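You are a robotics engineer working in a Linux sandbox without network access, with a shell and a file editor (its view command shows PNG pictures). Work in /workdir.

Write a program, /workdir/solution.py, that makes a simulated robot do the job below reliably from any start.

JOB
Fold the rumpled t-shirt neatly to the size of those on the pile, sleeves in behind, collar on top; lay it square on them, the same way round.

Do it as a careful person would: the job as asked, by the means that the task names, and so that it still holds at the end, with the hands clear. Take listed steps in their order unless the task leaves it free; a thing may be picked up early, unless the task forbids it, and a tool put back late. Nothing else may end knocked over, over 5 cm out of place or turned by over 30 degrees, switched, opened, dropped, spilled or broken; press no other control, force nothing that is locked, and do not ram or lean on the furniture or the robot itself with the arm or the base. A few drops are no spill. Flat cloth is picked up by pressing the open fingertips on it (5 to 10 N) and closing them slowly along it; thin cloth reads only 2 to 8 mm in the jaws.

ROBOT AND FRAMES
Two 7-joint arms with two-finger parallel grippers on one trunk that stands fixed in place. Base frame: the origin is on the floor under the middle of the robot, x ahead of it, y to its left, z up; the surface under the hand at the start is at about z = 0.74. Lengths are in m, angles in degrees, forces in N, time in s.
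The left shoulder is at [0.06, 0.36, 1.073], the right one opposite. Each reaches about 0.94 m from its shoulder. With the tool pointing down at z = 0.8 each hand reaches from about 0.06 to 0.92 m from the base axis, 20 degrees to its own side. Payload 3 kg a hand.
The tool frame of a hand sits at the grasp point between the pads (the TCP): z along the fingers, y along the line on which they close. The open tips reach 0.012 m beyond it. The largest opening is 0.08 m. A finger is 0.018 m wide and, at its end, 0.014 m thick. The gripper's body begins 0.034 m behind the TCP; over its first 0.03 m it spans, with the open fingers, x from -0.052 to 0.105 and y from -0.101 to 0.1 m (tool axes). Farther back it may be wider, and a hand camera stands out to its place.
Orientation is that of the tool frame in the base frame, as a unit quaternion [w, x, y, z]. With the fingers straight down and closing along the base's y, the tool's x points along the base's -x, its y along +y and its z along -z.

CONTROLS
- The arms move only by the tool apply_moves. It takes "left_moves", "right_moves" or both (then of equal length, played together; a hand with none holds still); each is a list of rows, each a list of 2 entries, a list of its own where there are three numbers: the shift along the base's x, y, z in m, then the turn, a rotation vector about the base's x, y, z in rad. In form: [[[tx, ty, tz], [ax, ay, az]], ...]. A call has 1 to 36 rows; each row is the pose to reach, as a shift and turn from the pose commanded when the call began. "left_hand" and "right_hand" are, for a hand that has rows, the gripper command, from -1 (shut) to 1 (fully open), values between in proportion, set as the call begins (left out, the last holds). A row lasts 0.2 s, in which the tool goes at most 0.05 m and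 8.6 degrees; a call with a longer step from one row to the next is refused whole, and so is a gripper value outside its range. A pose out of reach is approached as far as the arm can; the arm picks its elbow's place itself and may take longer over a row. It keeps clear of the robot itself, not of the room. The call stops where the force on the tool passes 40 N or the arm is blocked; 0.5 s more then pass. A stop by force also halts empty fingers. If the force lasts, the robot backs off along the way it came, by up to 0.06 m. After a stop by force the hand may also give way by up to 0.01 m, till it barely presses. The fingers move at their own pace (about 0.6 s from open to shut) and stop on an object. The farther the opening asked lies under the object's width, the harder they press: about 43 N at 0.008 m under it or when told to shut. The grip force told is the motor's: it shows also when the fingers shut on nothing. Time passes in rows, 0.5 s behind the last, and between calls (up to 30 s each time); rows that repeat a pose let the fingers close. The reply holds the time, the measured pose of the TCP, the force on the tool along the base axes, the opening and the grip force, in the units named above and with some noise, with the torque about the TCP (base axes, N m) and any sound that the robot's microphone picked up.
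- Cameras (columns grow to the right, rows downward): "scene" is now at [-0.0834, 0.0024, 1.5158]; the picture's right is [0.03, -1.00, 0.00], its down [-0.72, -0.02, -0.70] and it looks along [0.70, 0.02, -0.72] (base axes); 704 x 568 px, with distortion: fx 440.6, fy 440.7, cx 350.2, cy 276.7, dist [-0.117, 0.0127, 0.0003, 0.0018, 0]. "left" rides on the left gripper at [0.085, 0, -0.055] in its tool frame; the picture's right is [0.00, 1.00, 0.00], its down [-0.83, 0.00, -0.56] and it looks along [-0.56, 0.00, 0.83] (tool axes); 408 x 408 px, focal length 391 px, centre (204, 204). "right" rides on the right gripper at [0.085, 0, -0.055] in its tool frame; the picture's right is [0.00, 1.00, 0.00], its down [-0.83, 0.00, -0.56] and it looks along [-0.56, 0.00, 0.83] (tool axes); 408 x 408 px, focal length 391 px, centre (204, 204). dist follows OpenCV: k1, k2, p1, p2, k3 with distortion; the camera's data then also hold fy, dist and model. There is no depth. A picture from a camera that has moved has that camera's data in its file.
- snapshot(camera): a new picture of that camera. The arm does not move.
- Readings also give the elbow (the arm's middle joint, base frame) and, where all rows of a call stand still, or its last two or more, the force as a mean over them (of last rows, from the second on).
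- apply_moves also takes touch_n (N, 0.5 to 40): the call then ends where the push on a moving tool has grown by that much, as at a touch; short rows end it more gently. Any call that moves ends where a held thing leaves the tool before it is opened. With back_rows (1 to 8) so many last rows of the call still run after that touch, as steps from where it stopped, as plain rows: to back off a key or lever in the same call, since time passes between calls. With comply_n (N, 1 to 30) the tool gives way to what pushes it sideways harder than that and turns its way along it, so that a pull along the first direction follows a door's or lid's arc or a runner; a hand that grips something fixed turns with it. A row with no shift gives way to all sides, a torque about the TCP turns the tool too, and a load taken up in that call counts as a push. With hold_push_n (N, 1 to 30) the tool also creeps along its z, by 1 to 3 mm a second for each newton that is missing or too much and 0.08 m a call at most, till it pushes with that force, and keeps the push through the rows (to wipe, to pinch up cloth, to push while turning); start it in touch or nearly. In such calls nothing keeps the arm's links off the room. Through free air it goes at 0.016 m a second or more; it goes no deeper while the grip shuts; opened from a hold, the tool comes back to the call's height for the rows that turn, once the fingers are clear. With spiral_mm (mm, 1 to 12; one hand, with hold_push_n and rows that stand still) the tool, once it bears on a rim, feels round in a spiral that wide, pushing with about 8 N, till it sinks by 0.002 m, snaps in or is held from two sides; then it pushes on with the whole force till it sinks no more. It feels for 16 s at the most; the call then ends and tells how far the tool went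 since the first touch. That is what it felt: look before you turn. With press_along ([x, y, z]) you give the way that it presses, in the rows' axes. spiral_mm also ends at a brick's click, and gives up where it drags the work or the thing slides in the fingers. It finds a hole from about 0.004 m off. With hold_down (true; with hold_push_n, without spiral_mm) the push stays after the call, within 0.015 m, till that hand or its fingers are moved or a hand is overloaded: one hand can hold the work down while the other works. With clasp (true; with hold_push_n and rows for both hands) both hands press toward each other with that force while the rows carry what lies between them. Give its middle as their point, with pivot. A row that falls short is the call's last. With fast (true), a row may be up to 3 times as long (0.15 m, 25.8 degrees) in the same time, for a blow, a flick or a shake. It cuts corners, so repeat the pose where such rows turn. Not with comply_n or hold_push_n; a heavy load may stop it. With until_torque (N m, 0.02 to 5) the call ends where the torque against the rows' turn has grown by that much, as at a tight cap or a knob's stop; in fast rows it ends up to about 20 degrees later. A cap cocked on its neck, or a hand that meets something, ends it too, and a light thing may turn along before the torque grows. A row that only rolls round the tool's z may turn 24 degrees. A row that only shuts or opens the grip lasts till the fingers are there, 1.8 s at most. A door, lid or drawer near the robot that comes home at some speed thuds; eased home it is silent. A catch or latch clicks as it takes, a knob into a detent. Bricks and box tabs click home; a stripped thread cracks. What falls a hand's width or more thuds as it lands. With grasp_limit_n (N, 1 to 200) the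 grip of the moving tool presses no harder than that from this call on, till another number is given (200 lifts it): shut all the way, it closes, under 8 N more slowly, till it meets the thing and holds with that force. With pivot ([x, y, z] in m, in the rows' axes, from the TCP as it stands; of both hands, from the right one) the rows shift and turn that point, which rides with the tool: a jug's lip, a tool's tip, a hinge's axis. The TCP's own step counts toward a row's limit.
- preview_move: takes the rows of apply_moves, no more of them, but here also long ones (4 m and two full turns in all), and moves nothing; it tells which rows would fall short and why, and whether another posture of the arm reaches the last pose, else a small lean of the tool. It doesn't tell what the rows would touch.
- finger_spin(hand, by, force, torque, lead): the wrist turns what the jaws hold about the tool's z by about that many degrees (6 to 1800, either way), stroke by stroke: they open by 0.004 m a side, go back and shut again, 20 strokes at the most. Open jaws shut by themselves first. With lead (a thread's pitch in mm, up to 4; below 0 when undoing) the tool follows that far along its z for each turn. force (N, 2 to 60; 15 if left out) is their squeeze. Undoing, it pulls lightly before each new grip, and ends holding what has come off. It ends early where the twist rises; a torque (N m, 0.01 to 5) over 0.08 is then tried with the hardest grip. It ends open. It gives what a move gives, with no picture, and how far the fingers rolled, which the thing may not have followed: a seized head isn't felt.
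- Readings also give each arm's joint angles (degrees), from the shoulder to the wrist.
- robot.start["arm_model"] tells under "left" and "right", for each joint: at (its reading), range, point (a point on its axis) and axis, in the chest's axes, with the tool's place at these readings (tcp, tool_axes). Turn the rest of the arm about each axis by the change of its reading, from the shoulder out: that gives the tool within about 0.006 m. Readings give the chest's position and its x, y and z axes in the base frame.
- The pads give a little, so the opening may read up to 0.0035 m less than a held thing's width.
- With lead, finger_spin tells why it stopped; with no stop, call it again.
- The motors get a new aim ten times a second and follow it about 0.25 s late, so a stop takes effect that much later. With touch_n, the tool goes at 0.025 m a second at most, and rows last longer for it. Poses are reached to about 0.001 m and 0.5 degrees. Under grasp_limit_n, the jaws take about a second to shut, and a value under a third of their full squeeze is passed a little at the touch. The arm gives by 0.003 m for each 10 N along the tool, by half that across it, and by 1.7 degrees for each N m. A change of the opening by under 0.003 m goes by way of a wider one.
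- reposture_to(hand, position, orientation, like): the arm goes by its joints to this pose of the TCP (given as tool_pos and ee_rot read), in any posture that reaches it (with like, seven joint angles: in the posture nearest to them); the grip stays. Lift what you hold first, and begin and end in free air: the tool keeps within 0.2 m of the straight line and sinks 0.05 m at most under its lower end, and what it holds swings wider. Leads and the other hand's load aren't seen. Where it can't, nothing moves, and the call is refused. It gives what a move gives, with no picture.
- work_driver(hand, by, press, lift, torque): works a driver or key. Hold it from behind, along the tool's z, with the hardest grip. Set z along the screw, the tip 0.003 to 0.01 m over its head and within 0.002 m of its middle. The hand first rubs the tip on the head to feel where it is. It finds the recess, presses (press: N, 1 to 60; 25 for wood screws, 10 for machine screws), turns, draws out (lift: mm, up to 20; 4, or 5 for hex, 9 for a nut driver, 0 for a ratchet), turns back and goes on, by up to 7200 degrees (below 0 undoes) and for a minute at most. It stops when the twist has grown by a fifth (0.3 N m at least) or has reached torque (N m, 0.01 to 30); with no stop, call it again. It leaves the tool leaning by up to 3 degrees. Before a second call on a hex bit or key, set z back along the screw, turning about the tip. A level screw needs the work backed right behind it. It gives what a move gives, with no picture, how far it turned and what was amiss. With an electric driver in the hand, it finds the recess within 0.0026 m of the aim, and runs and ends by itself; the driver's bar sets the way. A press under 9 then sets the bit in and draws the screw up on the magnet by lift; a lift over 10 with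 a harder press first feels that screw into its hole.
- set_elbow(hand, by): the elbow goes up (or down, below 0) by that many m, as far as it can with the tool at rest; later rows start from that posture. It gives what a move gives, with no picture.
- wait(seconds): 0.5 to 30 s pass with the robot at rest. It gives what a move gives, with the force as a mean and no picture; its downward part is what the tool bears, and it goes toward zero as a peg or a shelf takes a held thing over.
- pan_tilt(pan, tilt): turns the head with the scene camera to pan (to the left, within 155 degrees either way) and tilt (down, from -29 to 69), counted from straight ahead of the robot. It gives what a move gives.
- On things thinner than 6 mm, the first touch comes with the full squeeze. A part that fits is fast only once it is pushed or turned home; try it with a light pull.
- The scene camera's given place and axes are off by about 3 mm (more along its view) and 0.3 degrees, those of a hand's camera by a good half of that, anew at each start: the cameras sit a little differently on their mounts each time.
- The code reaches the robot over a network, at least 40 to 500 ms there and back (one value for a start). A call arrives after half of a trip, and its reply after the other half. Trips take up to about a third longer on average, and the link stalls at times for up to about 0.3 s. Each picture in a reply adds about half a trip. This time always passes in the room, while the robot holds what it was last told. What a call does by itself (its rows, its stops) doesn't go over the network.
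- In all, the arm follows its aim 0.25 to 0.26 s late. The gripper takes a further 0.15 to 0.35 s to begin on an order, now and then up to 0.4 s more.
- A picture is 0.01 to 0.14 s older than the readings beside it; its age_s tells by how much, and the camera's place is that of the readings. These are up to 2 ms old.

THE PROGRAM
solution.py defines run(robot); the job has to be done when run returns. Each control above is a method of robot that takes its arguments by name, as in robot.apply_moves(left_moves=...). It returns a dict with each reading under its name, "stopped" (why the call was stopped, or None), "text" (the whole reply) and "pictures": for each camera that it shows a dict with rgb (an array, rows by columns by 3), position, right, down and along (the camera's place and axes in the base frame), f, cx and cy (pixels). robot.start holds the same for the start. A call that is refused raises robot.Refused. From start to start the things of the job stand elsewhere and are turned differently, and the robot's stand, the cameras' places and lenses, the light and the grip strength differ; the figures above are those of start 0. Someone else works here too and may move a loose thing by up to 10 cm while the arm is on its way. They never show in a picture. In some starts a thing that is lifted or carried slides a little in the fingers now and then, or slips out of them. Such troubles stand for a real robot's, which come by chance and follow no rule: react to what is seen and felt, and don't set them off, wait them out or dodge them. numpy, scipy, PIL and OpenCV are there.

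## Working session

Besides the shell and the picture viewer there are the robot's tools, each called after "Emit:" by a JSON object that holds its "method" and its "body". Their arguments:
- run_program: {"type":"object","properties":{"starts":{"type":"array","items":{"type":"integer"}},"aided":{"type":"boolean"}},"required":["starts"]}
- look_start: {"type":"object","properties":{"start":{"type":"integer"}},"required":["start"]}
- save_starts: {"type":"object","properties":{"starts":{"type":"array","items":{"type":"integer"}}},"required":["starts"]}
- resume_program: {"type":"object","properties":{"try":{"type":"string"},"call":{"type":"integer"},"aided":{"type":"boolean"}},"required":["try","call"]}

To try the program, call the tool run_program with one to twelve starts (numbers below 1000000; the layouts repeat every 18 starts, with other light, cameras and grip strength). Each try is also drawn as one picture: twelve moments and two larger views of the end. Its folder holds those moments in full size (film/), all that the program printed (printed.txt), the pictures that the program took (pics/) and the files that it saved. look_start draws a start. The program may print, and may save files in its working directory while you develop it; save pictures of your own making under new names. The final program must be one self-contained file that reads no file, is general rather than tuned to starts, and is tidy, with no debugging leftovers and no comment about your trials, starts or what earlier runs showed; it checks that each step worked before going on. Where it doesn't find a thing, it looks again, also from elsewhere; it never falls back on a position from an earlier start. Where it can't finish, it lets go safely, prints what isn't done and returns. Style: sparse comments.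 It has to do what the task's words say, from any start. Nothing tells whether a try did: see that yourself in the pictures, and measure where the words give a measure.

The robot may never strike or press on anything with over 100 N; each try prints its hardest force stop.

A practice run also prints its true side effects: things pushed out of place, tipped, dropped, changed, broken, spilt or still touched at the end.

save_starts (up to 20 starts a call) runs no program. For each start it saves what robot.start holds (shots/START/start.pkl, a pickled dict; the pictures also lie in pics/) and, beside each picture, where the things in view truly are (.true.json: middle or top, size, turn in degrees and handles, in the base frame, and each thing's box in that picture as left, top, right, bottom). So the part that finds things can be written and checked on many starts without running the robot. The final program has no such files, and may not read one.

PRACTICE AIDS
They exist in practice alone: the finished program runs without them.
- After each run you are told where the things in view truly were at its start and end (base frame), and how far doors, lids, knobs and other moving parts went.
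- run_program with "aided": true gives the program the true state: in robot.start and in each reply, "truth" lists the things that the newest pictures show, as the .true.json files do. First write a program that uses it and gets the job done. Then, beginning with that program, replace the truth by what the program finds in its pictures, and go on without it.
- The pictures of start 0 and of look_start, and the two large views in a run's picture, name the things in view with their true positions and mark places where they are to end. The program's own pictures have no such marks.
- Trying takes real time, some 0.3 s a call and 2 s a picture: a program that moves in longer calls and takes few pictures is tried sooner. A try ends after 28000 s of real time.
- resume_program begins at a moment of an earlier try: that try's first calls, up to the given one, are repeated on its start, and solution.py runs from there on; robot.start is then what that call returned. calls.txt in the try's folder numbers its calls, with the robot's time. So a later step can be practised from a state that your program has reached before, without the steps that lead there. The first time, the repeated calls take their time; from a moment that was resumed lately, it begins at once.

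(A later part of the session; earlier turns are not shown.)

View /workdir/pics/a.png

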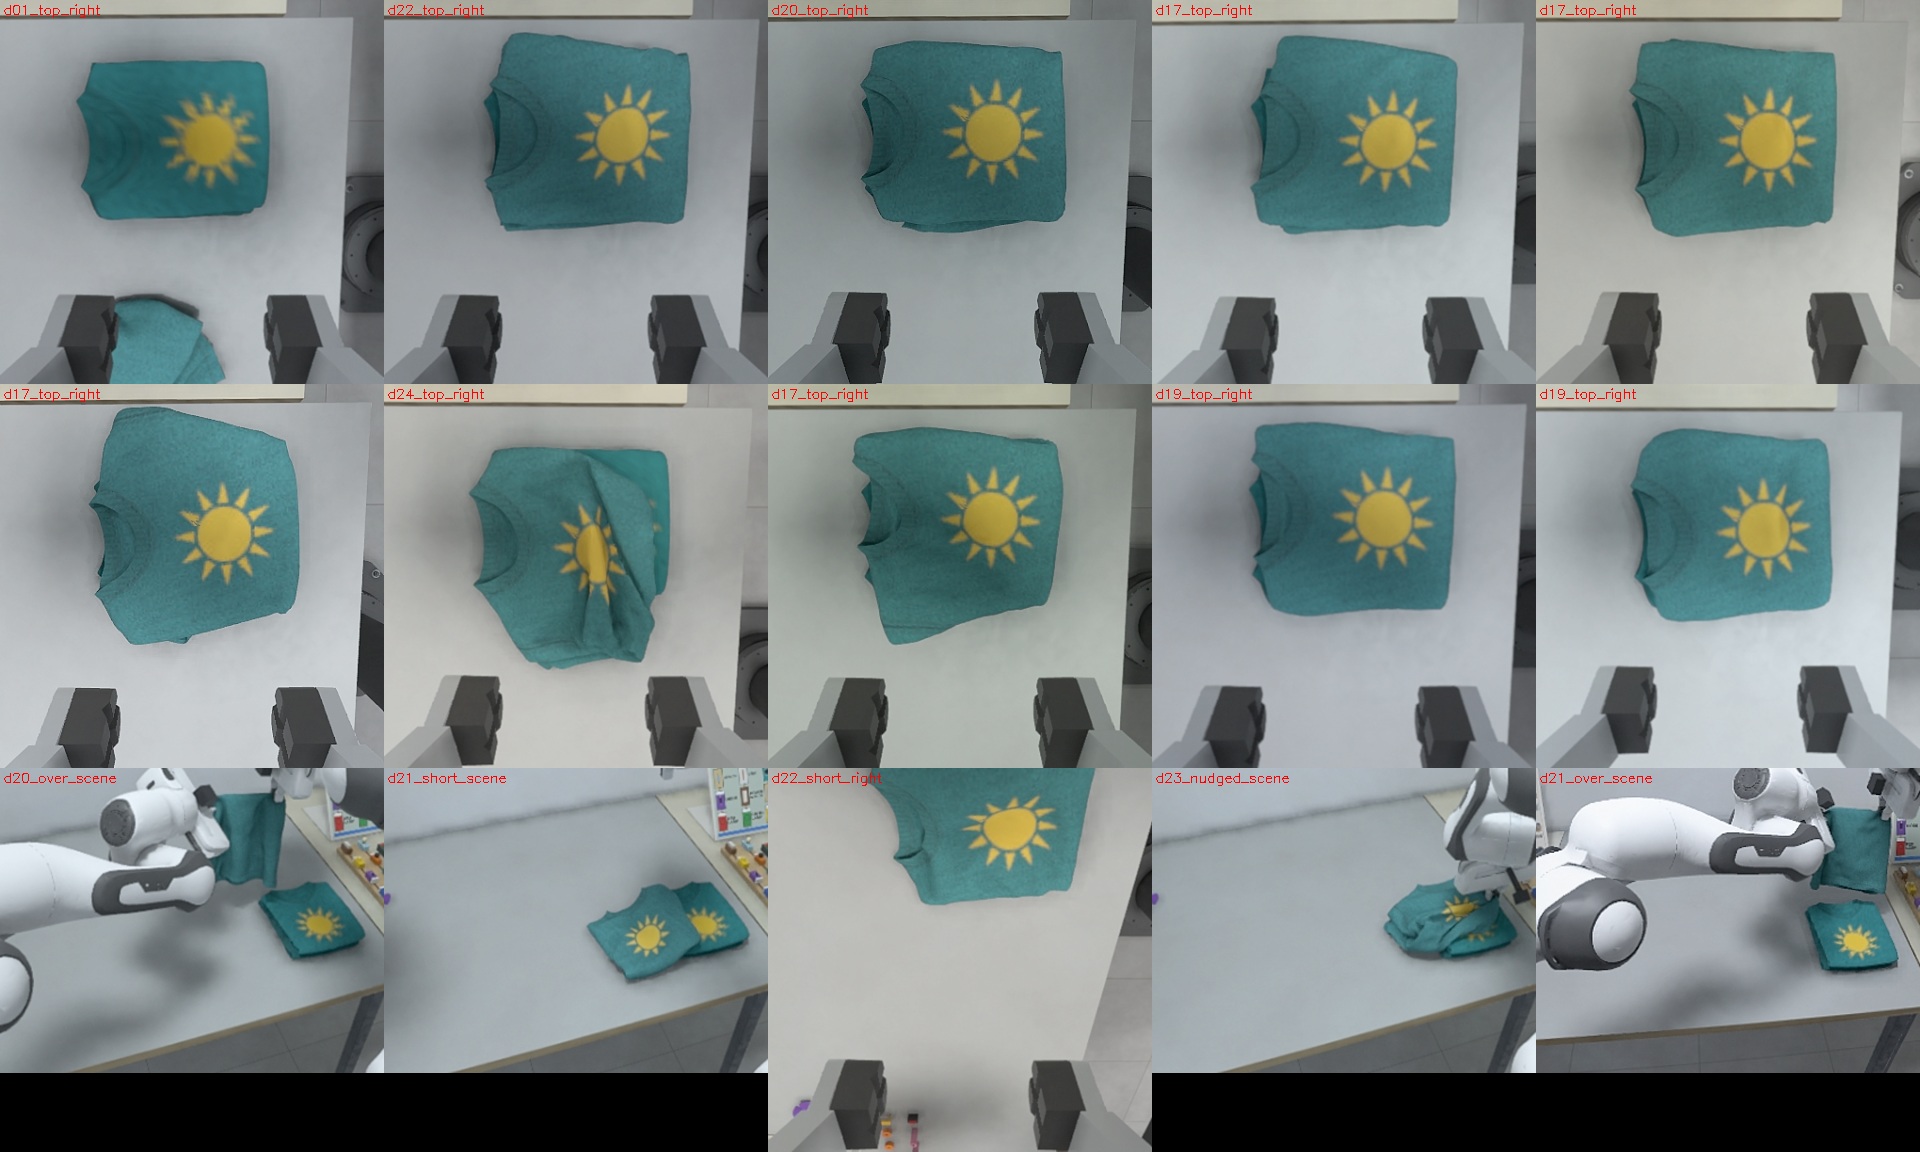

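```bash
cd /workdir; wc -l dev/p*.py; cat dev/p1_core.py
```

```text
  359 dev/p1_core.py
  226 dev/p2_arms.py
  619 dev/p3_job.py
   80 dev/p9_debug.py
 1284 total
"""Spread a rumpled t-shirt, fold it to the size of the pile and lay it on the pile.

Points and directions on the table are complex numbers x + iy in the base frame.
"""
import contextlib
import functools
import itertools

import cv2
import numpy as np
from scipy import ndimage
from scipy.spatial import cKDTree
from scipy.spatial.transform import Rotation

HANDS = ("left", "right")
SIDE = {"left": 1, "right": -1}
OTHER = {"left": "right", "right": "left"}
SHOULDER = {h: np.array([0.06, 0.36 * SIDE[h], 1.073]) for h in HANDS}
TABLE_Z = 0.742
TIP = 0.012
ARM_SPAN = 0.705

CELL = 0.002
ORIGIN = 0.15 - 0.85j
GRID = ORIGIN + CELL * (np.arange(500)[:, None] + 1j * np.arange(950))


class Trouble(Exception):
    """A step did not work; the job goes on from a fresh look."""


class Unseen(Trouble):
    """A thing was not found in the pictures."""


def unit(z):
    return z / (np.abs(z) + 1e-12)


def dot(a, b):
    return (a * np.conj(b)).real


def xyz(p, z):
    return np.array([p.real, p.imag, z])


def flat(p):
    return complex(p[0], p[1])


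def pairs(z):
    return np.stack([np.real(z), np.imag(z)], -1)


def heading(z):
    return float(np.degrees(np.angle(z)))


def toward(degrees):
    return np.exp(1j * np.radians(degrees))


# ---------------------------------------------------------------- pictures

def project(cam, points):
    """Pixel columns and rows of base-frame points, and their depth."""
    p = points - cam["position"]
    depth = p @ cam["along"]
    x, y = (p @ cam[axis] / np.maximum(depth, 1e-3) for axis in ("right", "down"))
    k1, k2, p1, p2, k3 = cam.get("dist", np.zeros(5))
    r = np.minimum(x * x + y * y, 2.0)
    s = 1 + k1 * r + k2 * r ** 2 + k3 * r ** 3
    u = cam["f"] * (x * s + 2 * p1 * x * y + p2 * (r + 2 * x * x)) + cam["cx"]
    v = cam.get("fy", cam["f"]) * (y * s + p1 * (r + 2 * y * y) + 2 * p2 * x * y) + cam["cy"]
    return u, v, depth


def grey_balance(rgb):
    """Channel gains that make the room's grey surfaces neutral."""
    p = rgb.reshape(-1, 3)[::7].astype(np.float32)
    top = p.max(1)
    p = p[(top > 60) & (top < 245) & (top - p.min(1) < 0.25 * top)]
    return 1 / np.median(p / p.mean(1, keepdims=True), 0) if len(p) > 500 else np.ones(3)


def colours(rgb):
    """Where the shirts' teal and their print's yellow show."""
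    r, g, b = np.moveaxis(rgb + 2, -1, 0)
    teal = (g - r > 0.15 * (g + r)) & (np.abs(g - b) < 0.1 * (g + b)) & (g - r > 8)
    yellow = (g - b > 0.15 * (g + b)) & (r > 0.6 * g) & (g > 0.65 * r) & (g > 45)
    return teal, yellow


def sample(cam, points):
    """The picture's colours at a grid of points, and which of them it shows."""
    u, v, _ = project(cam, points)
    u, v = u.astype(np.float32), v.astype(np.float32)
    return cv2.remap(cam["rgb"], u, v, cv2.INTER_LINEAR), cv2.remap(cam["usable"], u, v, cv2.INTER_NEAREST) > 0


class View:
    """A picture laid on the level plane at height z, as maps over GRID."""

    def __init__(self, cam, z=TABLE_Z + 0.004):
        self.cam = cam
        self.rgb, self.seen = sample(cam, np.dstack([GRID.real, GRID.imag, np.full(GRID.shape, z)]))
        teal, yellow = colours(self.rgb)
        self.teal = teal & self.seen
        self.print = set_in(yellow & self.seen, self.teal)
        self.cloth = solid(self.teal | self.print)

    def suns(self):
        """(middle, area) of each print that shows whole or nearly."""
        parts = [b & self.print for b in blobs(grow(self.print, 0.006), 0.005)]
        return [(GRID[part].mean(), area(part)) for part in parts]


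def set_in(spots, ground):
    """Those spots whose rim lies largely on the ground."""
    count, labels = cv2.connectedComponents(spots.astype(np.uint8))
    rim = cv2.dilate(labels.astype(np.float32), np.ones((11, 11))).astype(int) * ~spots
    share = np.bincount(rim[ground], minlength=count) / np.maximum(np.bincount(rim.ravel(), minlength=count), 1)
    return spots & (share > 0.35)[labels]


def disc(radius):
    n = 2 * int(round(radius / CELL)) + 1
    return cv2.getStructuringElement(cv2.MORPH_ELLIPSE, (n, n))


def grow(mask, by):
    op = cv2.dilate if by > 0 else cv2.erode
    return op(mask.astype(np.uint8), disc(abs(by))) > 0


def solid(mask):
    """The mask without specks, cracks and holes."""
    mask = cv2.morphologyEx(mask.astype(np.uint8), cv2.MORPH_CLOSE, disc(0.002))
    rims, _ = cv2.findContours(mask, cv2.RETR_EXTERNAL, cv2.CHAIN_APPROX_SIMPLE)
    cv2.drawContours(mask, rims, -1, 1, -1)
    return cv2.morphologyEx(mask, cv2.MORPH_OPEN, disc(0.002)) > 0


def blobs(mask, least):
    """Connected parts of at least that area, the largest first."""
    _, labels, stats, _ = cv2.connectedComponentsWithStats(mask.astype(np.uint8))
    sizes = stats[1:, cv2.CC_STAT_AREA] * CELL ** 2
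    return [labels == i + 1 for i in np.argsort(-sizes) if sizes[i] >= least]


def area(mask):
    return np.count_nonzero(mask) * CELL ** 2


def cells(points):
    c = (np.asarray(points) - ORIGIN) / CELL
    return (np.clip(np.round(c.real).astype(int), 0, GRID.shape[0] - 1),
            np.clip(np.round(c.imag).astype(int), 0, GRID.shape[1] - 1))


def paint(polygon):
    mask = np.zeros(GRID.shape, np.uint8)
    corners = np.round(pairs((polygon - ORIGIN) / CELL)[:, ::-1] * 8).astype(np.int32)
    return cv2.fillPoly(mask, [corners], 1, shift=3) > 0


def overlap(a, b):
    return np.count_nonzero(a & b) / max(np.count_nonzero(a | b), 1)


class Outline:
    """A closed line, evenly sampled anticlockwise, with outward normals."""
    STEP = 0.004

    def __init__(self, polygon):
        if np.sum((np.conj(polygon) * np.roll(polygon, -1)).imag) < 0:
            polygon = polygon[::-1]
        ring = np.append(polygon, polygon[0])
        s = np.append(0, np.cumsum(np.abs(np.diff(ring))))
        self.points = np.interp(np.arange(0, s[-1], self.STEP), s, ring)
        self.normals = -1j * unit(np.roll(self.points, -2) - np.roll(self.points, 2))

    @classmethod
    def of(cls, mask):
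        rims, _ = cv2.findContours(mask.astype(np.uint8), cv2.RETR_EXTERNAL, cv2.CHAIN_APPROX_NONE)
        rim = max(rims, key=len)[:, 0].astype(float)
        rim = ndimage.gaussian_filter1d(rim, 1.0, axis=0, mode="wrap")
        return cls(ORIGIN + CELL * (rim[:, 1] + 1j * rim[:, 0]))

    def corners(self, least=40):
        """(point, inward direction, degrees that the line turns) for each convex corner."""
        back = unit(np.roll(self.points, 7) - self.points)
        ahead = unit(np.roll(self.points, -7) - self.points)
        turn = np.degrees(np.angle(ahead / -back))
        peaks = (turn >= least) & (turn == ndimage.maximum_filter1d(turn, 11, mode="wrap"))
        return [(self.points[i], unit(back[i] + ahead[i]), turn[i]) for i in np.flatnonzero(peaks)]


# ---------------------------------------------------------------- the shirt's cut

# From the middle of the hem: real part toward the collar, imaginary part to one side.
CUT = {"hem": 0.157j, "armpit": 0.25 + 0.157j, "cuff": 0.237 + 0.19j, "sleeve": 0.31 + 0.241j,
       "shoulder": 0.385 + 0.14j, "yoke": 0.417 + 0.07j, "neck": 0.435 + 0.053j}
NAPE = 0.423
LENGTH = CUT["neck"].real
CHEST = 0.29


def mirrored(z, side):
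    return z if side > 0 else np.conj(z)


class Shape:
    """The shirt's outline in its own axes, lying flat or with parts folded in."""

    def __init__(self, points):
        self.points, self.line = points, Outline(points)
        self.centre = self.line.points.mean()
        self.tree = cKDTree(np.hstack([pairs(self.line.points), 0.03 * pairs(self.line.normals)]))

    def folded(self, outward, at):
        kept = []
        for a, b in zip(self.points, np.roll(self.points, -1)):
            da, db = dot(a, outward) - at, dot(b, outward) - at
            if da <= 0:
                kept.append(a)
            if da * db < 0:
                kept.append(a + (b - a) * da / (da - db))
        return Shape(np.array(kept))

    def sides_in(self, half_width, sides=(1, -1)):
        return functools.reduce(lambda shape, side: shape.folded(1j * side, half_width), sides, self)


FLAT = Shape(np.array([*CUT.values(), NAPE, *np.conj(list(CUT.values()))[::-1]]))
BODY_PANEL = FLAT.sides_in(CUT["hem"].imag)
SLEEVES = {side: FLAT.folded(-1j * side, -CUT["hem"].imag - 0.001) for side in (1, -1)}
FOLDED = FLAT.sides_in(0.09).folded(-1, -LENGTH / 2)


class Layout:
    """A shape set on the table so that it explains as much as it can of an outline."""

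    def __init__(self, mask, shape=FLAT, roughly=None):
        self.mask, self.shape, self.line = mask, shape, Outline.of(mask)
        fits = [self.refine(*guess) for guess in self.guesses(roughly)]
        self.score, self.origin, self.axis = max(fits, key=lambda f: f[0])
        self.match = overlap(mask, paint(self.place(shape.points)))
        self.corners = self.line.corners()

    def place(self, z):
        return self.origin + self.axis * z

    def local(self, z):
        return (z - self.origin) / self.axis

    def guesses(self, roughly):
        p, n = self.line.points[::2], self.line.normals[::2]
        q, m = self.shape.line.points[::2] - self.shape.centre, self.shape.line.normals[::2]
        centre, found = p.mean(), []
        for axis in toward(np.arange(0, 360, 6)):
            if roughly is None or dot(axis, roughly) > 0.75:
                i, j = np.nonzero(dot(n[:, None], m * axis) > 0.98)
                votes = (p[i] - q[j] * axis - centre) / 0.01
                hist = np.histogram2d(votes.real, votes.imag, 61, [[-30.5, 30.5]] * 2)[0]
                hist = ndimage.gaussian_filter(hist, 0.9)
                a, b = np.unravel_index(hist.argmax(), hist.shape)
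                found.append((hist.max(), centre + 0.01 * complex(a - 30, b - 30) - self.shape.centre * axis, axis))
        return [f[1:] for f in sorted(found, key=lambda f: -f[0])[:24]]

    def matches(self, origin, axis):
        z = (self.line.points[::2] - origin) / axis
        gap, j = self.shape.tree.query(np.hstack([pairs(z), 0.03 * pairs(self.line.normals[::2] / axis)]))
        return z, self.shape.line.points[j], self.shape.line.normals[j], gap

    def refine(self, origin, axis):
        centre = self.shape.centre
        for width in (0.025, 0.02, 0.015, 0.012, 0.01, 0.01):
            z, q, m, gap = self.matches(origin, axis)
            w = np.exp(-0.5 * (gap / width) ** 2)
            rows = np.stack([m.real, m.imag, dot(1j * (q - centre), m)], 1)
            step = np.linalg.solve(rows.T @ (rows * w[:, None]) + np.diag([0.5, 0.5, 0.02]), rows.T @ (w * dot(z - q, m)))
            origin += axis * (complex(step[0], step[1]) - 1j * centre * step[2])
            axis *= np.exp(1j * step[2])
        ring = pairs(self.shape.points).astype(np.float32)
        beyond = np.array([cv2.pointPolygonTest(ring, (c.real, c.imag), True) for c in z]) < -0.02
        return 2 * Outline.STEP * (w.sum() - 0.5 * beyond.sum()), origin, axis

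    def corner(self, name, side, within=0.03):
        """The outline's corner at that point of the pattern, if it shows."""
        z, points = mirrored(CUT[name], side), FLAT.points
        i = int(np.argmin(np.abs(points - z)))
        inward = self.axis * unit(unit(points[i - 1] - z) + unit(points[(i + 1) % len(points)] - z))
        near = [c[0] for c in self.corners if abs(c[0] - self.place(z)) < within and dot(c[1], inward) > 0.75]
        return min(near, key=lambda c: abs(c - self.place(z)), default=None)

    def nearest(self, z):
        return self.line.points[np.argmin(np.abs(self.line.points - self.place(z)))]

    def shows(self, a, b):
        """The share of a line in the shirt's axes along which the cloth ends."""
        return np.mean([abs(self.nearest(z) - self.place(z)) < 0.02 for z in np.linspace(a, b, 20)])

    def misfit(self):
        """How far the outline and the shape's lie apart, but for their worst twentieth."""
        gaps = np.abs(self.line.points[:, None] - self.place(self.shape.line.points))
        return max(np.percentile(gaps.min(axis), 95) for axis in (0, 1))

    def rim(self, z, outward):
        """Where the cloth ends, going from a point in a direction, both in the shirt's axes."""
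        ray = self.place(z + outward * np.arange(0, 0.5, 0.001))
        return ray[max(np.argmin(self.mask[cells(ray)]) - 1, 0)]

    def covers(self, shape):
        region = paint(self.place(shape.points))
        return area(region & grow(self.mask, 0.006)) / area(region)

    def excess(self, by=0.012):
        return area(self.mask & ~grow(paint(self.place(self.shape.points)), by))


class Box:
    """The rectangle round a folded shirt; its axis points from the fold to the collar."""

    def __init__(self, layout):
        own = layout.matches(layout.origin, layout.axis)[3] < 0.025
        points, normals = layout.line.points[::2][own], layout.line.normals[::2][own]
        self.axis = layout.axis
        for least in (0.6, 0.8):
            turn = (normals / self.axis) ** 4
            self.axis *= np.exp(0.25j * np.angle(turn[turn.real > least].sum()))
        z, n = points / self.axis, normals / self.axis
        edges = z.imag[n.imag < -0.9], z.imag[n.imag > 0.9], z.real[n.real < -0.9]
        if min(map(len, edges)) < 3:
            raise Trouble("an edge of the folded shirt does not show")
        right, left, fold = map(np.median, edges)
        self.fold = self.axis * complex(fold, (left + right) / 2)
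        self.width, self.length = left - right, z.real.max() - fold

    @property
    def centre(self):
        return self.fold + self.axis * self.length / 2

    def corners(self, margin):
        a, b = self.length / 2 + margin, self.width / 2 + margin
        return self.centre + self.axis * np.array([a + 1j * b, -a + 1j * b, -a - 1j * b, a - 1j * b])


def folded_shirt(view):
    """The layout and the print's middle of the neatest folded shirt that lies print up."""
    fits = []
    for (sun, _), blob in itertools.product(view.suns(), blobs(view.cloth, 0.02)):
        if blob[cells(sun)]:
            layouts = [Layout(blob & (np.abs(GRID - sun) < 0.22), FOLDED, 1j ** k) for k in range(4)]
            fits += [(f, sun) for f in layouts if f.score > 0.25 and abs(f.place(CHEST) - sun) < 0.04]
    if not fits:
        raise Unseen("the pile was not found")
    return max(fits, key=lambda f: f[0].score - 5 * abs(f[0].place(CHEST) - f[1]))
```

```bash
cd /workdir; cat dev/p2_arms.py; cat dev/p9_debug.py; cat dev/build.sh
```

```text
# ---------------------------------------------------------------- arms

DOWN = Rotation.from_quat([0, 1, 0, 0])
BODY = np.array([[x, y, z] for x in np.linspace(-0.052, 0.105, 9) for y in np.linspace(-0.101, 0.101, 11)
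                 for z in (-0.034, -0.064, -0.1)])
CAMERA = np.array([0.085, 0, -0.055])
SIGHT = np.array([-0.454, 0, 0.891])


class Pose:
    """A hand's place, the heading that its camera faces, and the fingers' lean from straight down (degrees)."""

    def __init__(self, p, z, yaw, lean=0j):
        self.p, self.z, self.yaw, self.lean = complex(p), float(z), float(yaw), complex(lean)

    def but(self, **changes):
        return Pose(**{**vars(self), **changes})

    def blend(self, other, s):
        return Pose(**{k: v + s * (getattr(other, k) - v) for k, v in vars(self).items()})

    @property
    def position(self):
        return xyz(self.p, self.z)

    @property
    def rotation(self):
        return tilt(self.lean) * Rotation.from_euler("z", self.yaw, degrees=True) * DOWN

    def body(self):
        return self.position + self.rotation.apply(BODY)

    def wrist(self):
        return self.position + self.rotation.apply([0, 0, -0.2])

    def clears_table(self):
        return self.body()[:, 2].min() > TABLE_Z + 0.012


def tilt(lean):
    return Rotation.from_rotvec(xyz(-1j * lean, 0), degrees=True)


def wrist_yaw(hand, yaw):
    """The same heading, counted within the turn that this wrist can make."""
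    middle = -70 * SIDE[hand]
    return (yaw - middle + 180) % 360 - 180 + middle


def span(hand, pose):
    """How far the wrist has to be from the shoulder."""
    fingers = tilt(pose.lean).apply([0, 0, -1])
    v = pose.position - 0.207 * fingers - SHOULDER[hand]
    along = v @ fingers
    return float(np.hypot(along, np.linalg.norm(v - along * fingers) - 0.088))


def leaning(hand, pose, margin=0.015):
    """The pose with as much more lean away from the shoulder as the reach asks and the table allows."""
    away, best = unit(pose.p - flat(SHOULDER[hand])), pose
    for more in range(3, 66, 3):
        trial = pose.but(lean=pose.lean + more * away)
        if span(hand, best) <= ARM_SPAN - margin or not trial.clears_table():
            break
        best = trial
    return best


def feasible(stop):
    """Whether the hands reach these poses and leave each other room."""
    if any(span(hand, pose) > ARM_SPAN for hand, pose in stop.items()):
        return False
    if len(stop) == 1:
        return True
    a, b = stop.values()
    return np.linalg.norm(a.wrist() - b.wrist()) > 0.22 and cKDTree(a.body()).query(b.body())[0].min() > 0.025


def spaced(stop):
    """The stop with one wrist leaned away from the other as far as they need."""
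    if len(stop) == 2:
        for more, (hand, pose) in itertools.product(range(0, 36, 4), stop.items()):
            trial = {**stop, hand: pose.but(lean=pose.lean + more * unit(flat(stop[OTHER[hand]].wrist() - pose.wrist())))}
            if trial[hand].clears_table() and feasible(trial):
                return trial
    return stop


def above(poses, height):
    return spaced({h: leaning(h, p.but(z=p.z + height), 0) for h, p in poses.items()})


def apart(poses):
    """The poses with each hand far enough to its own side for the arms to rise past each other."""
    lack = max(0.3 - (poses["left"].p - poses["right"].p).imag, 0) if len(poses) == 2 else 0
    return above({h: p.but(p=p.p + 0.5j * SIDE[h] * lack) for h, p in poses.items()}, 0)


def approach(poses):
    return [apart(above(poses, 0.12)), above(poses, 0.1)]


def level(centre, z, width, lean=8, across=1j):
    """Both hands on one line, their cameras outward."""
    return spaced({h: leaning(h, Pose(centre + SIDE[h] * across * width / 2, z, heading(across / 1j) - 90 * SIDE[h],
                                      -lean * SIDE[h] * across)) for h in HANDS})


class Arms:
    def __init__(self, robot):
        self.robot, self.now = robot, robot.start
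        self.gains = {name: grey_balance(cam["rgb"]) for name, cam in robot.start["pictures"].items()}
        self.shut, self.postures = set(), {}

    def call(self, name, **args):
        try:
            reply = getattr(self.robot, name)(**args)
        except self.robot.Refused as why:
            raise Trouble(f"{name} was refused: {why}")
        if "left_tool_pos" in reply:
            self.now = reply
        return reply

    def position(self, hand):
        return np.array(self.now[hand + "_tool_pos"], float)

    def rotation(self, hand):
        return Rotation.from_quat(np.roll(self.now[hand + "_ee_rot"], -1))

    def pose(self, hand):
        rotation, position = self.rotation(hand), self.position(hand)
        fingers = rotation.apply([0, 0, 1])
        lean = unit(flat(fingers)) * np.degrees(np.arccos(np.clip(-fingers[2], -1, 1)))
        yaw = heading(flat((tilt(lean).inv() * rotation).apply([-1, 0, 0])))
        return Pose(flat(position), position[2], wrist_yaw(hand, yaw), lean)

    def holds(self, hand):
        return hand in self.shut and self.now[hand + "_grip_width"] > 0.0005

    def push(self, hand):
        return self.now[hand + "_wrist_force"][2]

    def picture(self, name):
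        cam = dict(self.call("snapshot", camera=name)["pictures"][name])
        gain = self.gains.setdefault(name, grey_balance(cam["rgb"]))
        cam["rgb"] = cv2.GaussianBlur((cam["rgb"] * gain).astype(np.float32), (0, 0), 0.6)
        usable = np.ones(cam["rgb"].shape[:2], np.uint8)
        if name in HANDS:
            usable[int(0.72 * len(usable)):] = 0
        for hand in HANDS:
            if hand != name:
                self.blot_out(hand, cam, usable)
        cam["usable"] = usable
        return cam

    def blot_out(self, hand, cam, usable):
        """Mark where this arm may hide the table in a picture."""
        tcp, rotation = self.position(hand), self.rotation(hand)
        joints = [SHOULDER[hand] - [0, 0, 0.3], SHOULDER[hand], np.array(self.now[hand + "_elbow"]),
                  tcp + rotation.apply([0, 0, -0.21]), tcp + rotation.apply([0, 0, -0.13])]
        balls = [(a + s * (b - a), 0.085) for a, b in zip(joints, joints[1:]) for s in np.linspace(0, 1, 10)]
        balls += [(tcp + rotation.apply([0, y, -0.065]), 0.04) for y in np.linspace(-0.08, 0.08, 5)]
        balls += [(tcp + rotation.apply(CAMERA), 0.025), (tcp + rotation.apply([0, 0, -0.015]), 0.022)]
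        for centre, radius in balls:
            u, v, depth = project(cam, centre)
            if depth > 0.15 and depth > 0.6 * np.linalg.norm(centre - cam["position"]):
                cv2.circle(usable, (int(u), int(v)), int(cam["f"] * radius / depth), 0, -1)

    def rows(self, route, step):
        """Short steps through a list of stops, each a pose for every hand that moves."""
        here, rows = {h: self.pose(h) for h in route[0]}, []
        for stop in route:
            count = max(max(np.linalg.norm(stop[h].position - here[h].position) / step,
                            np.hypot(stop[h].yaw - here[h].yaw, abs(stop[h].lean - here[h].lean)) / 7.8) for h in here)
            count = max(1, int(np.ceil(count)))
            rows += [{h: here[h].blend(stop[h], (k + 1) / count) for h in here} for k in range(count)]
            here = stop
        return rows

    def shifts(self, rows):
        return {h + "_moves": [[(row[h].position - self.position(h)).tolist(),
                                (row[h].rotation * self.rotation(h).inv()).as_rotvec().tolist()] for row in rows]
                for h in rows[0]}

    def grips(self, opening):
        for hand, width in opening.items():
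            (self.shut.add if width == 0 else self.shut.discard)(hand)
        return {h + "_hand": width / 0.04 - 1 for h, width in opening.items()}

    def move(self, *route, step=0.045, opening=None, slack=0.015, **options):
        """Go through the stops; raise Trouble on a lost hold, a blow or a pose not reached."""
        rows = self.rows(route, step)
        grips = self.grips(opening or {})
        held = [h for h in HANDS if self.holds(h)]
        for i in range(0, len(rows), 33):
            part = rows[i:i + 33]
            reply = self.call("apply_moves", **self.shifts(part), **grips, **options)
            if not all(self.holds(h) for h in held):
                raise Trouble("the cloth slipped out of a hand")
            if reply["stopped"] and "touch_n" in options:
                return False
            short = max(np.linalg.norm(pose.position - self.position(h)) for h, pose in part[-1].items())
            if short > slack:
                raise Trouble(f"a move ended {short:.3f} m short ({reply['stopped'] or 'out of reach'})")
        return True

    def can(self, *route):
        rows = self.rows(route, 0.1)
        rows = rows[::-1][::len(rows) // 36 + 1][::-1]
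        return "fall short" not in self.call("preview_move", **self.shifts(rows))["text"]

    def unwind(self, hand):
        """Return to the arm's first resting posture if it has wandered off."""
        angles = np.array(self.now[hand + "_joint angles"], float)
        first = self.postures.setdefault(hand, angles)
        note("posture", hand, np.round(angles - first).tolist())
        if np.abs(angles - first).max() > 35:
            with contextlib.suppress(Trouble):
                self.call("reposture_to", hand=hand, position=self.position(hand).tolist(),
                          orientation=list(self.now[hand + "_ee_rot"]), like=first.tolist())

    def stand(self, hands, rows, opening=None, **options):
        still = {h + "_moves": [[[0, 0, 0], [0, 0, 0]]] * rows for h in hands}
        self.call("apply_moves", **still, **self.grips(opening or {}), **options)


# ---- development only
import time as _time
_count = [0, 0]


def _short(x):
    if isinstance(x, (list, tuple)):
        return "[" + ",".join(str(_short(y)) for y in x) + "]"
    return np.round(x, 3) if isinstance(x, (complex, float)) else x


def note(*a):
    with open("log.txt", "a") as f:
        print(*[_short(x) for x in a], file=f)


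import os as _os, random as _random
_rng = _random.Random(_os.urandom(8))
_picks = {}
_defaults = {'cinset': (0.008, 0.02)}


def pick(name, *values):
    if name not in _picks:
        _picks[name] = _rng.choice(values or _defaults[name])
        note("pick", name, _picks[name])
    return _picks[name]


def peek(job, tag, *cameras):
    for name in cameras or ("scene",):
        cam = job.arms.call("snapshot", camera=name)["pictures"][name]
        _count[1] += 1
        im = cam["rgb"][:, :, ::-1]
        if name == "scene":
            u, v, _ = project(cam, np.array([job.edge + 0.2, job.middle - 0.08, 0.85]))
            u, v = int(np.clip(u, 170, 704 - 170)), int(np.clip(v, 135, 568 - 135))
            im = im[v - 135:v + 135, u - 170:u + 170]
        cv2.imwrite(f"d{_count[1]:02d}_{tag}_{name}.png", (255 * (im / 255) ** 0.7).astype(np.uint8))


def draw(job, tag, points=(), layout=None, lines=()):
    _count[1] += 1
    rgb = job.views[0].rgb.copy()
    for v in job.views[1:]:
        if area(v.seen & job.shirt) > 0.93 * area(job.shirt):
            rgb[v.seen] = v.rgb[v.seen]
    im = (255 * (rgb[:, :, ::-1].clip(0, 255) / 255) ** 0.75).astype(np.uint8).copy()
    im[cells(Outline.of(job.shirt).points[::2])] = (0, 0, 255)
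    if layout is not None:
        im[cells(layout.place(layout.shape.line.points))] = (255, 255, 255)
    for l in lines:
        im[cells(Outline(np.array(l)).points)] = (255, 0, 0)
    for p in points:
        i, j = cells(p)
        cv2.circle(im, (int(j), int(i)), 3, (255, 0, 255), 1)
    i, j = cells(complex(job.edge, job.middle))
    im = im[max(i - 30, 0):i + 290, max(j - 225, 0):j + 175][::-1, ::-1]
    cv2.imwrite(f"d{_count[1]:02d}_{tag}.png", im)
    np.savez_compressed(f"d{_count[1]:02d}_{tag}.npz", shirt=job.shirt, print=job.print, edge=job.edge, middle=job.middle)
    note("draw", _count[1], tag, "after call", _count[0])


_plain = Arms.call


def _logged(self, name, **args):
    t = _time.time()
    r = _plain(self, name, **args)
    _count[0] += 1
    if name != "snapshot":
        extra = [l[:200] for l in r["text"].splitlines() if "short" in l or "sound" in l]
        note(f"[{_count[0]}] {name[:5]} t={r.get('clock')} real={_time.time() - t:.0f} {(r.get('stopped') or '')[:70]} {extra or ''}",
             *[f"{h[0]}:{np.round(self.position(h), 3).tolist()} w={self.now[h + '_grip_width'] * 1000:.1f} F={self.now[h + '_wrist_force']} e={np.round(self.now[h + '_elbow'], 2).tolist()}" for h in HANDS])
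    return r


Arms.call = _logged
#!/bin/bash
cd /workdir; cat dev/p1_core.py dev/p2_arms.py dev/p3_job.py dev/p9_debug.py "$@" > solution.py; python3 -m py_compile solution.py
```

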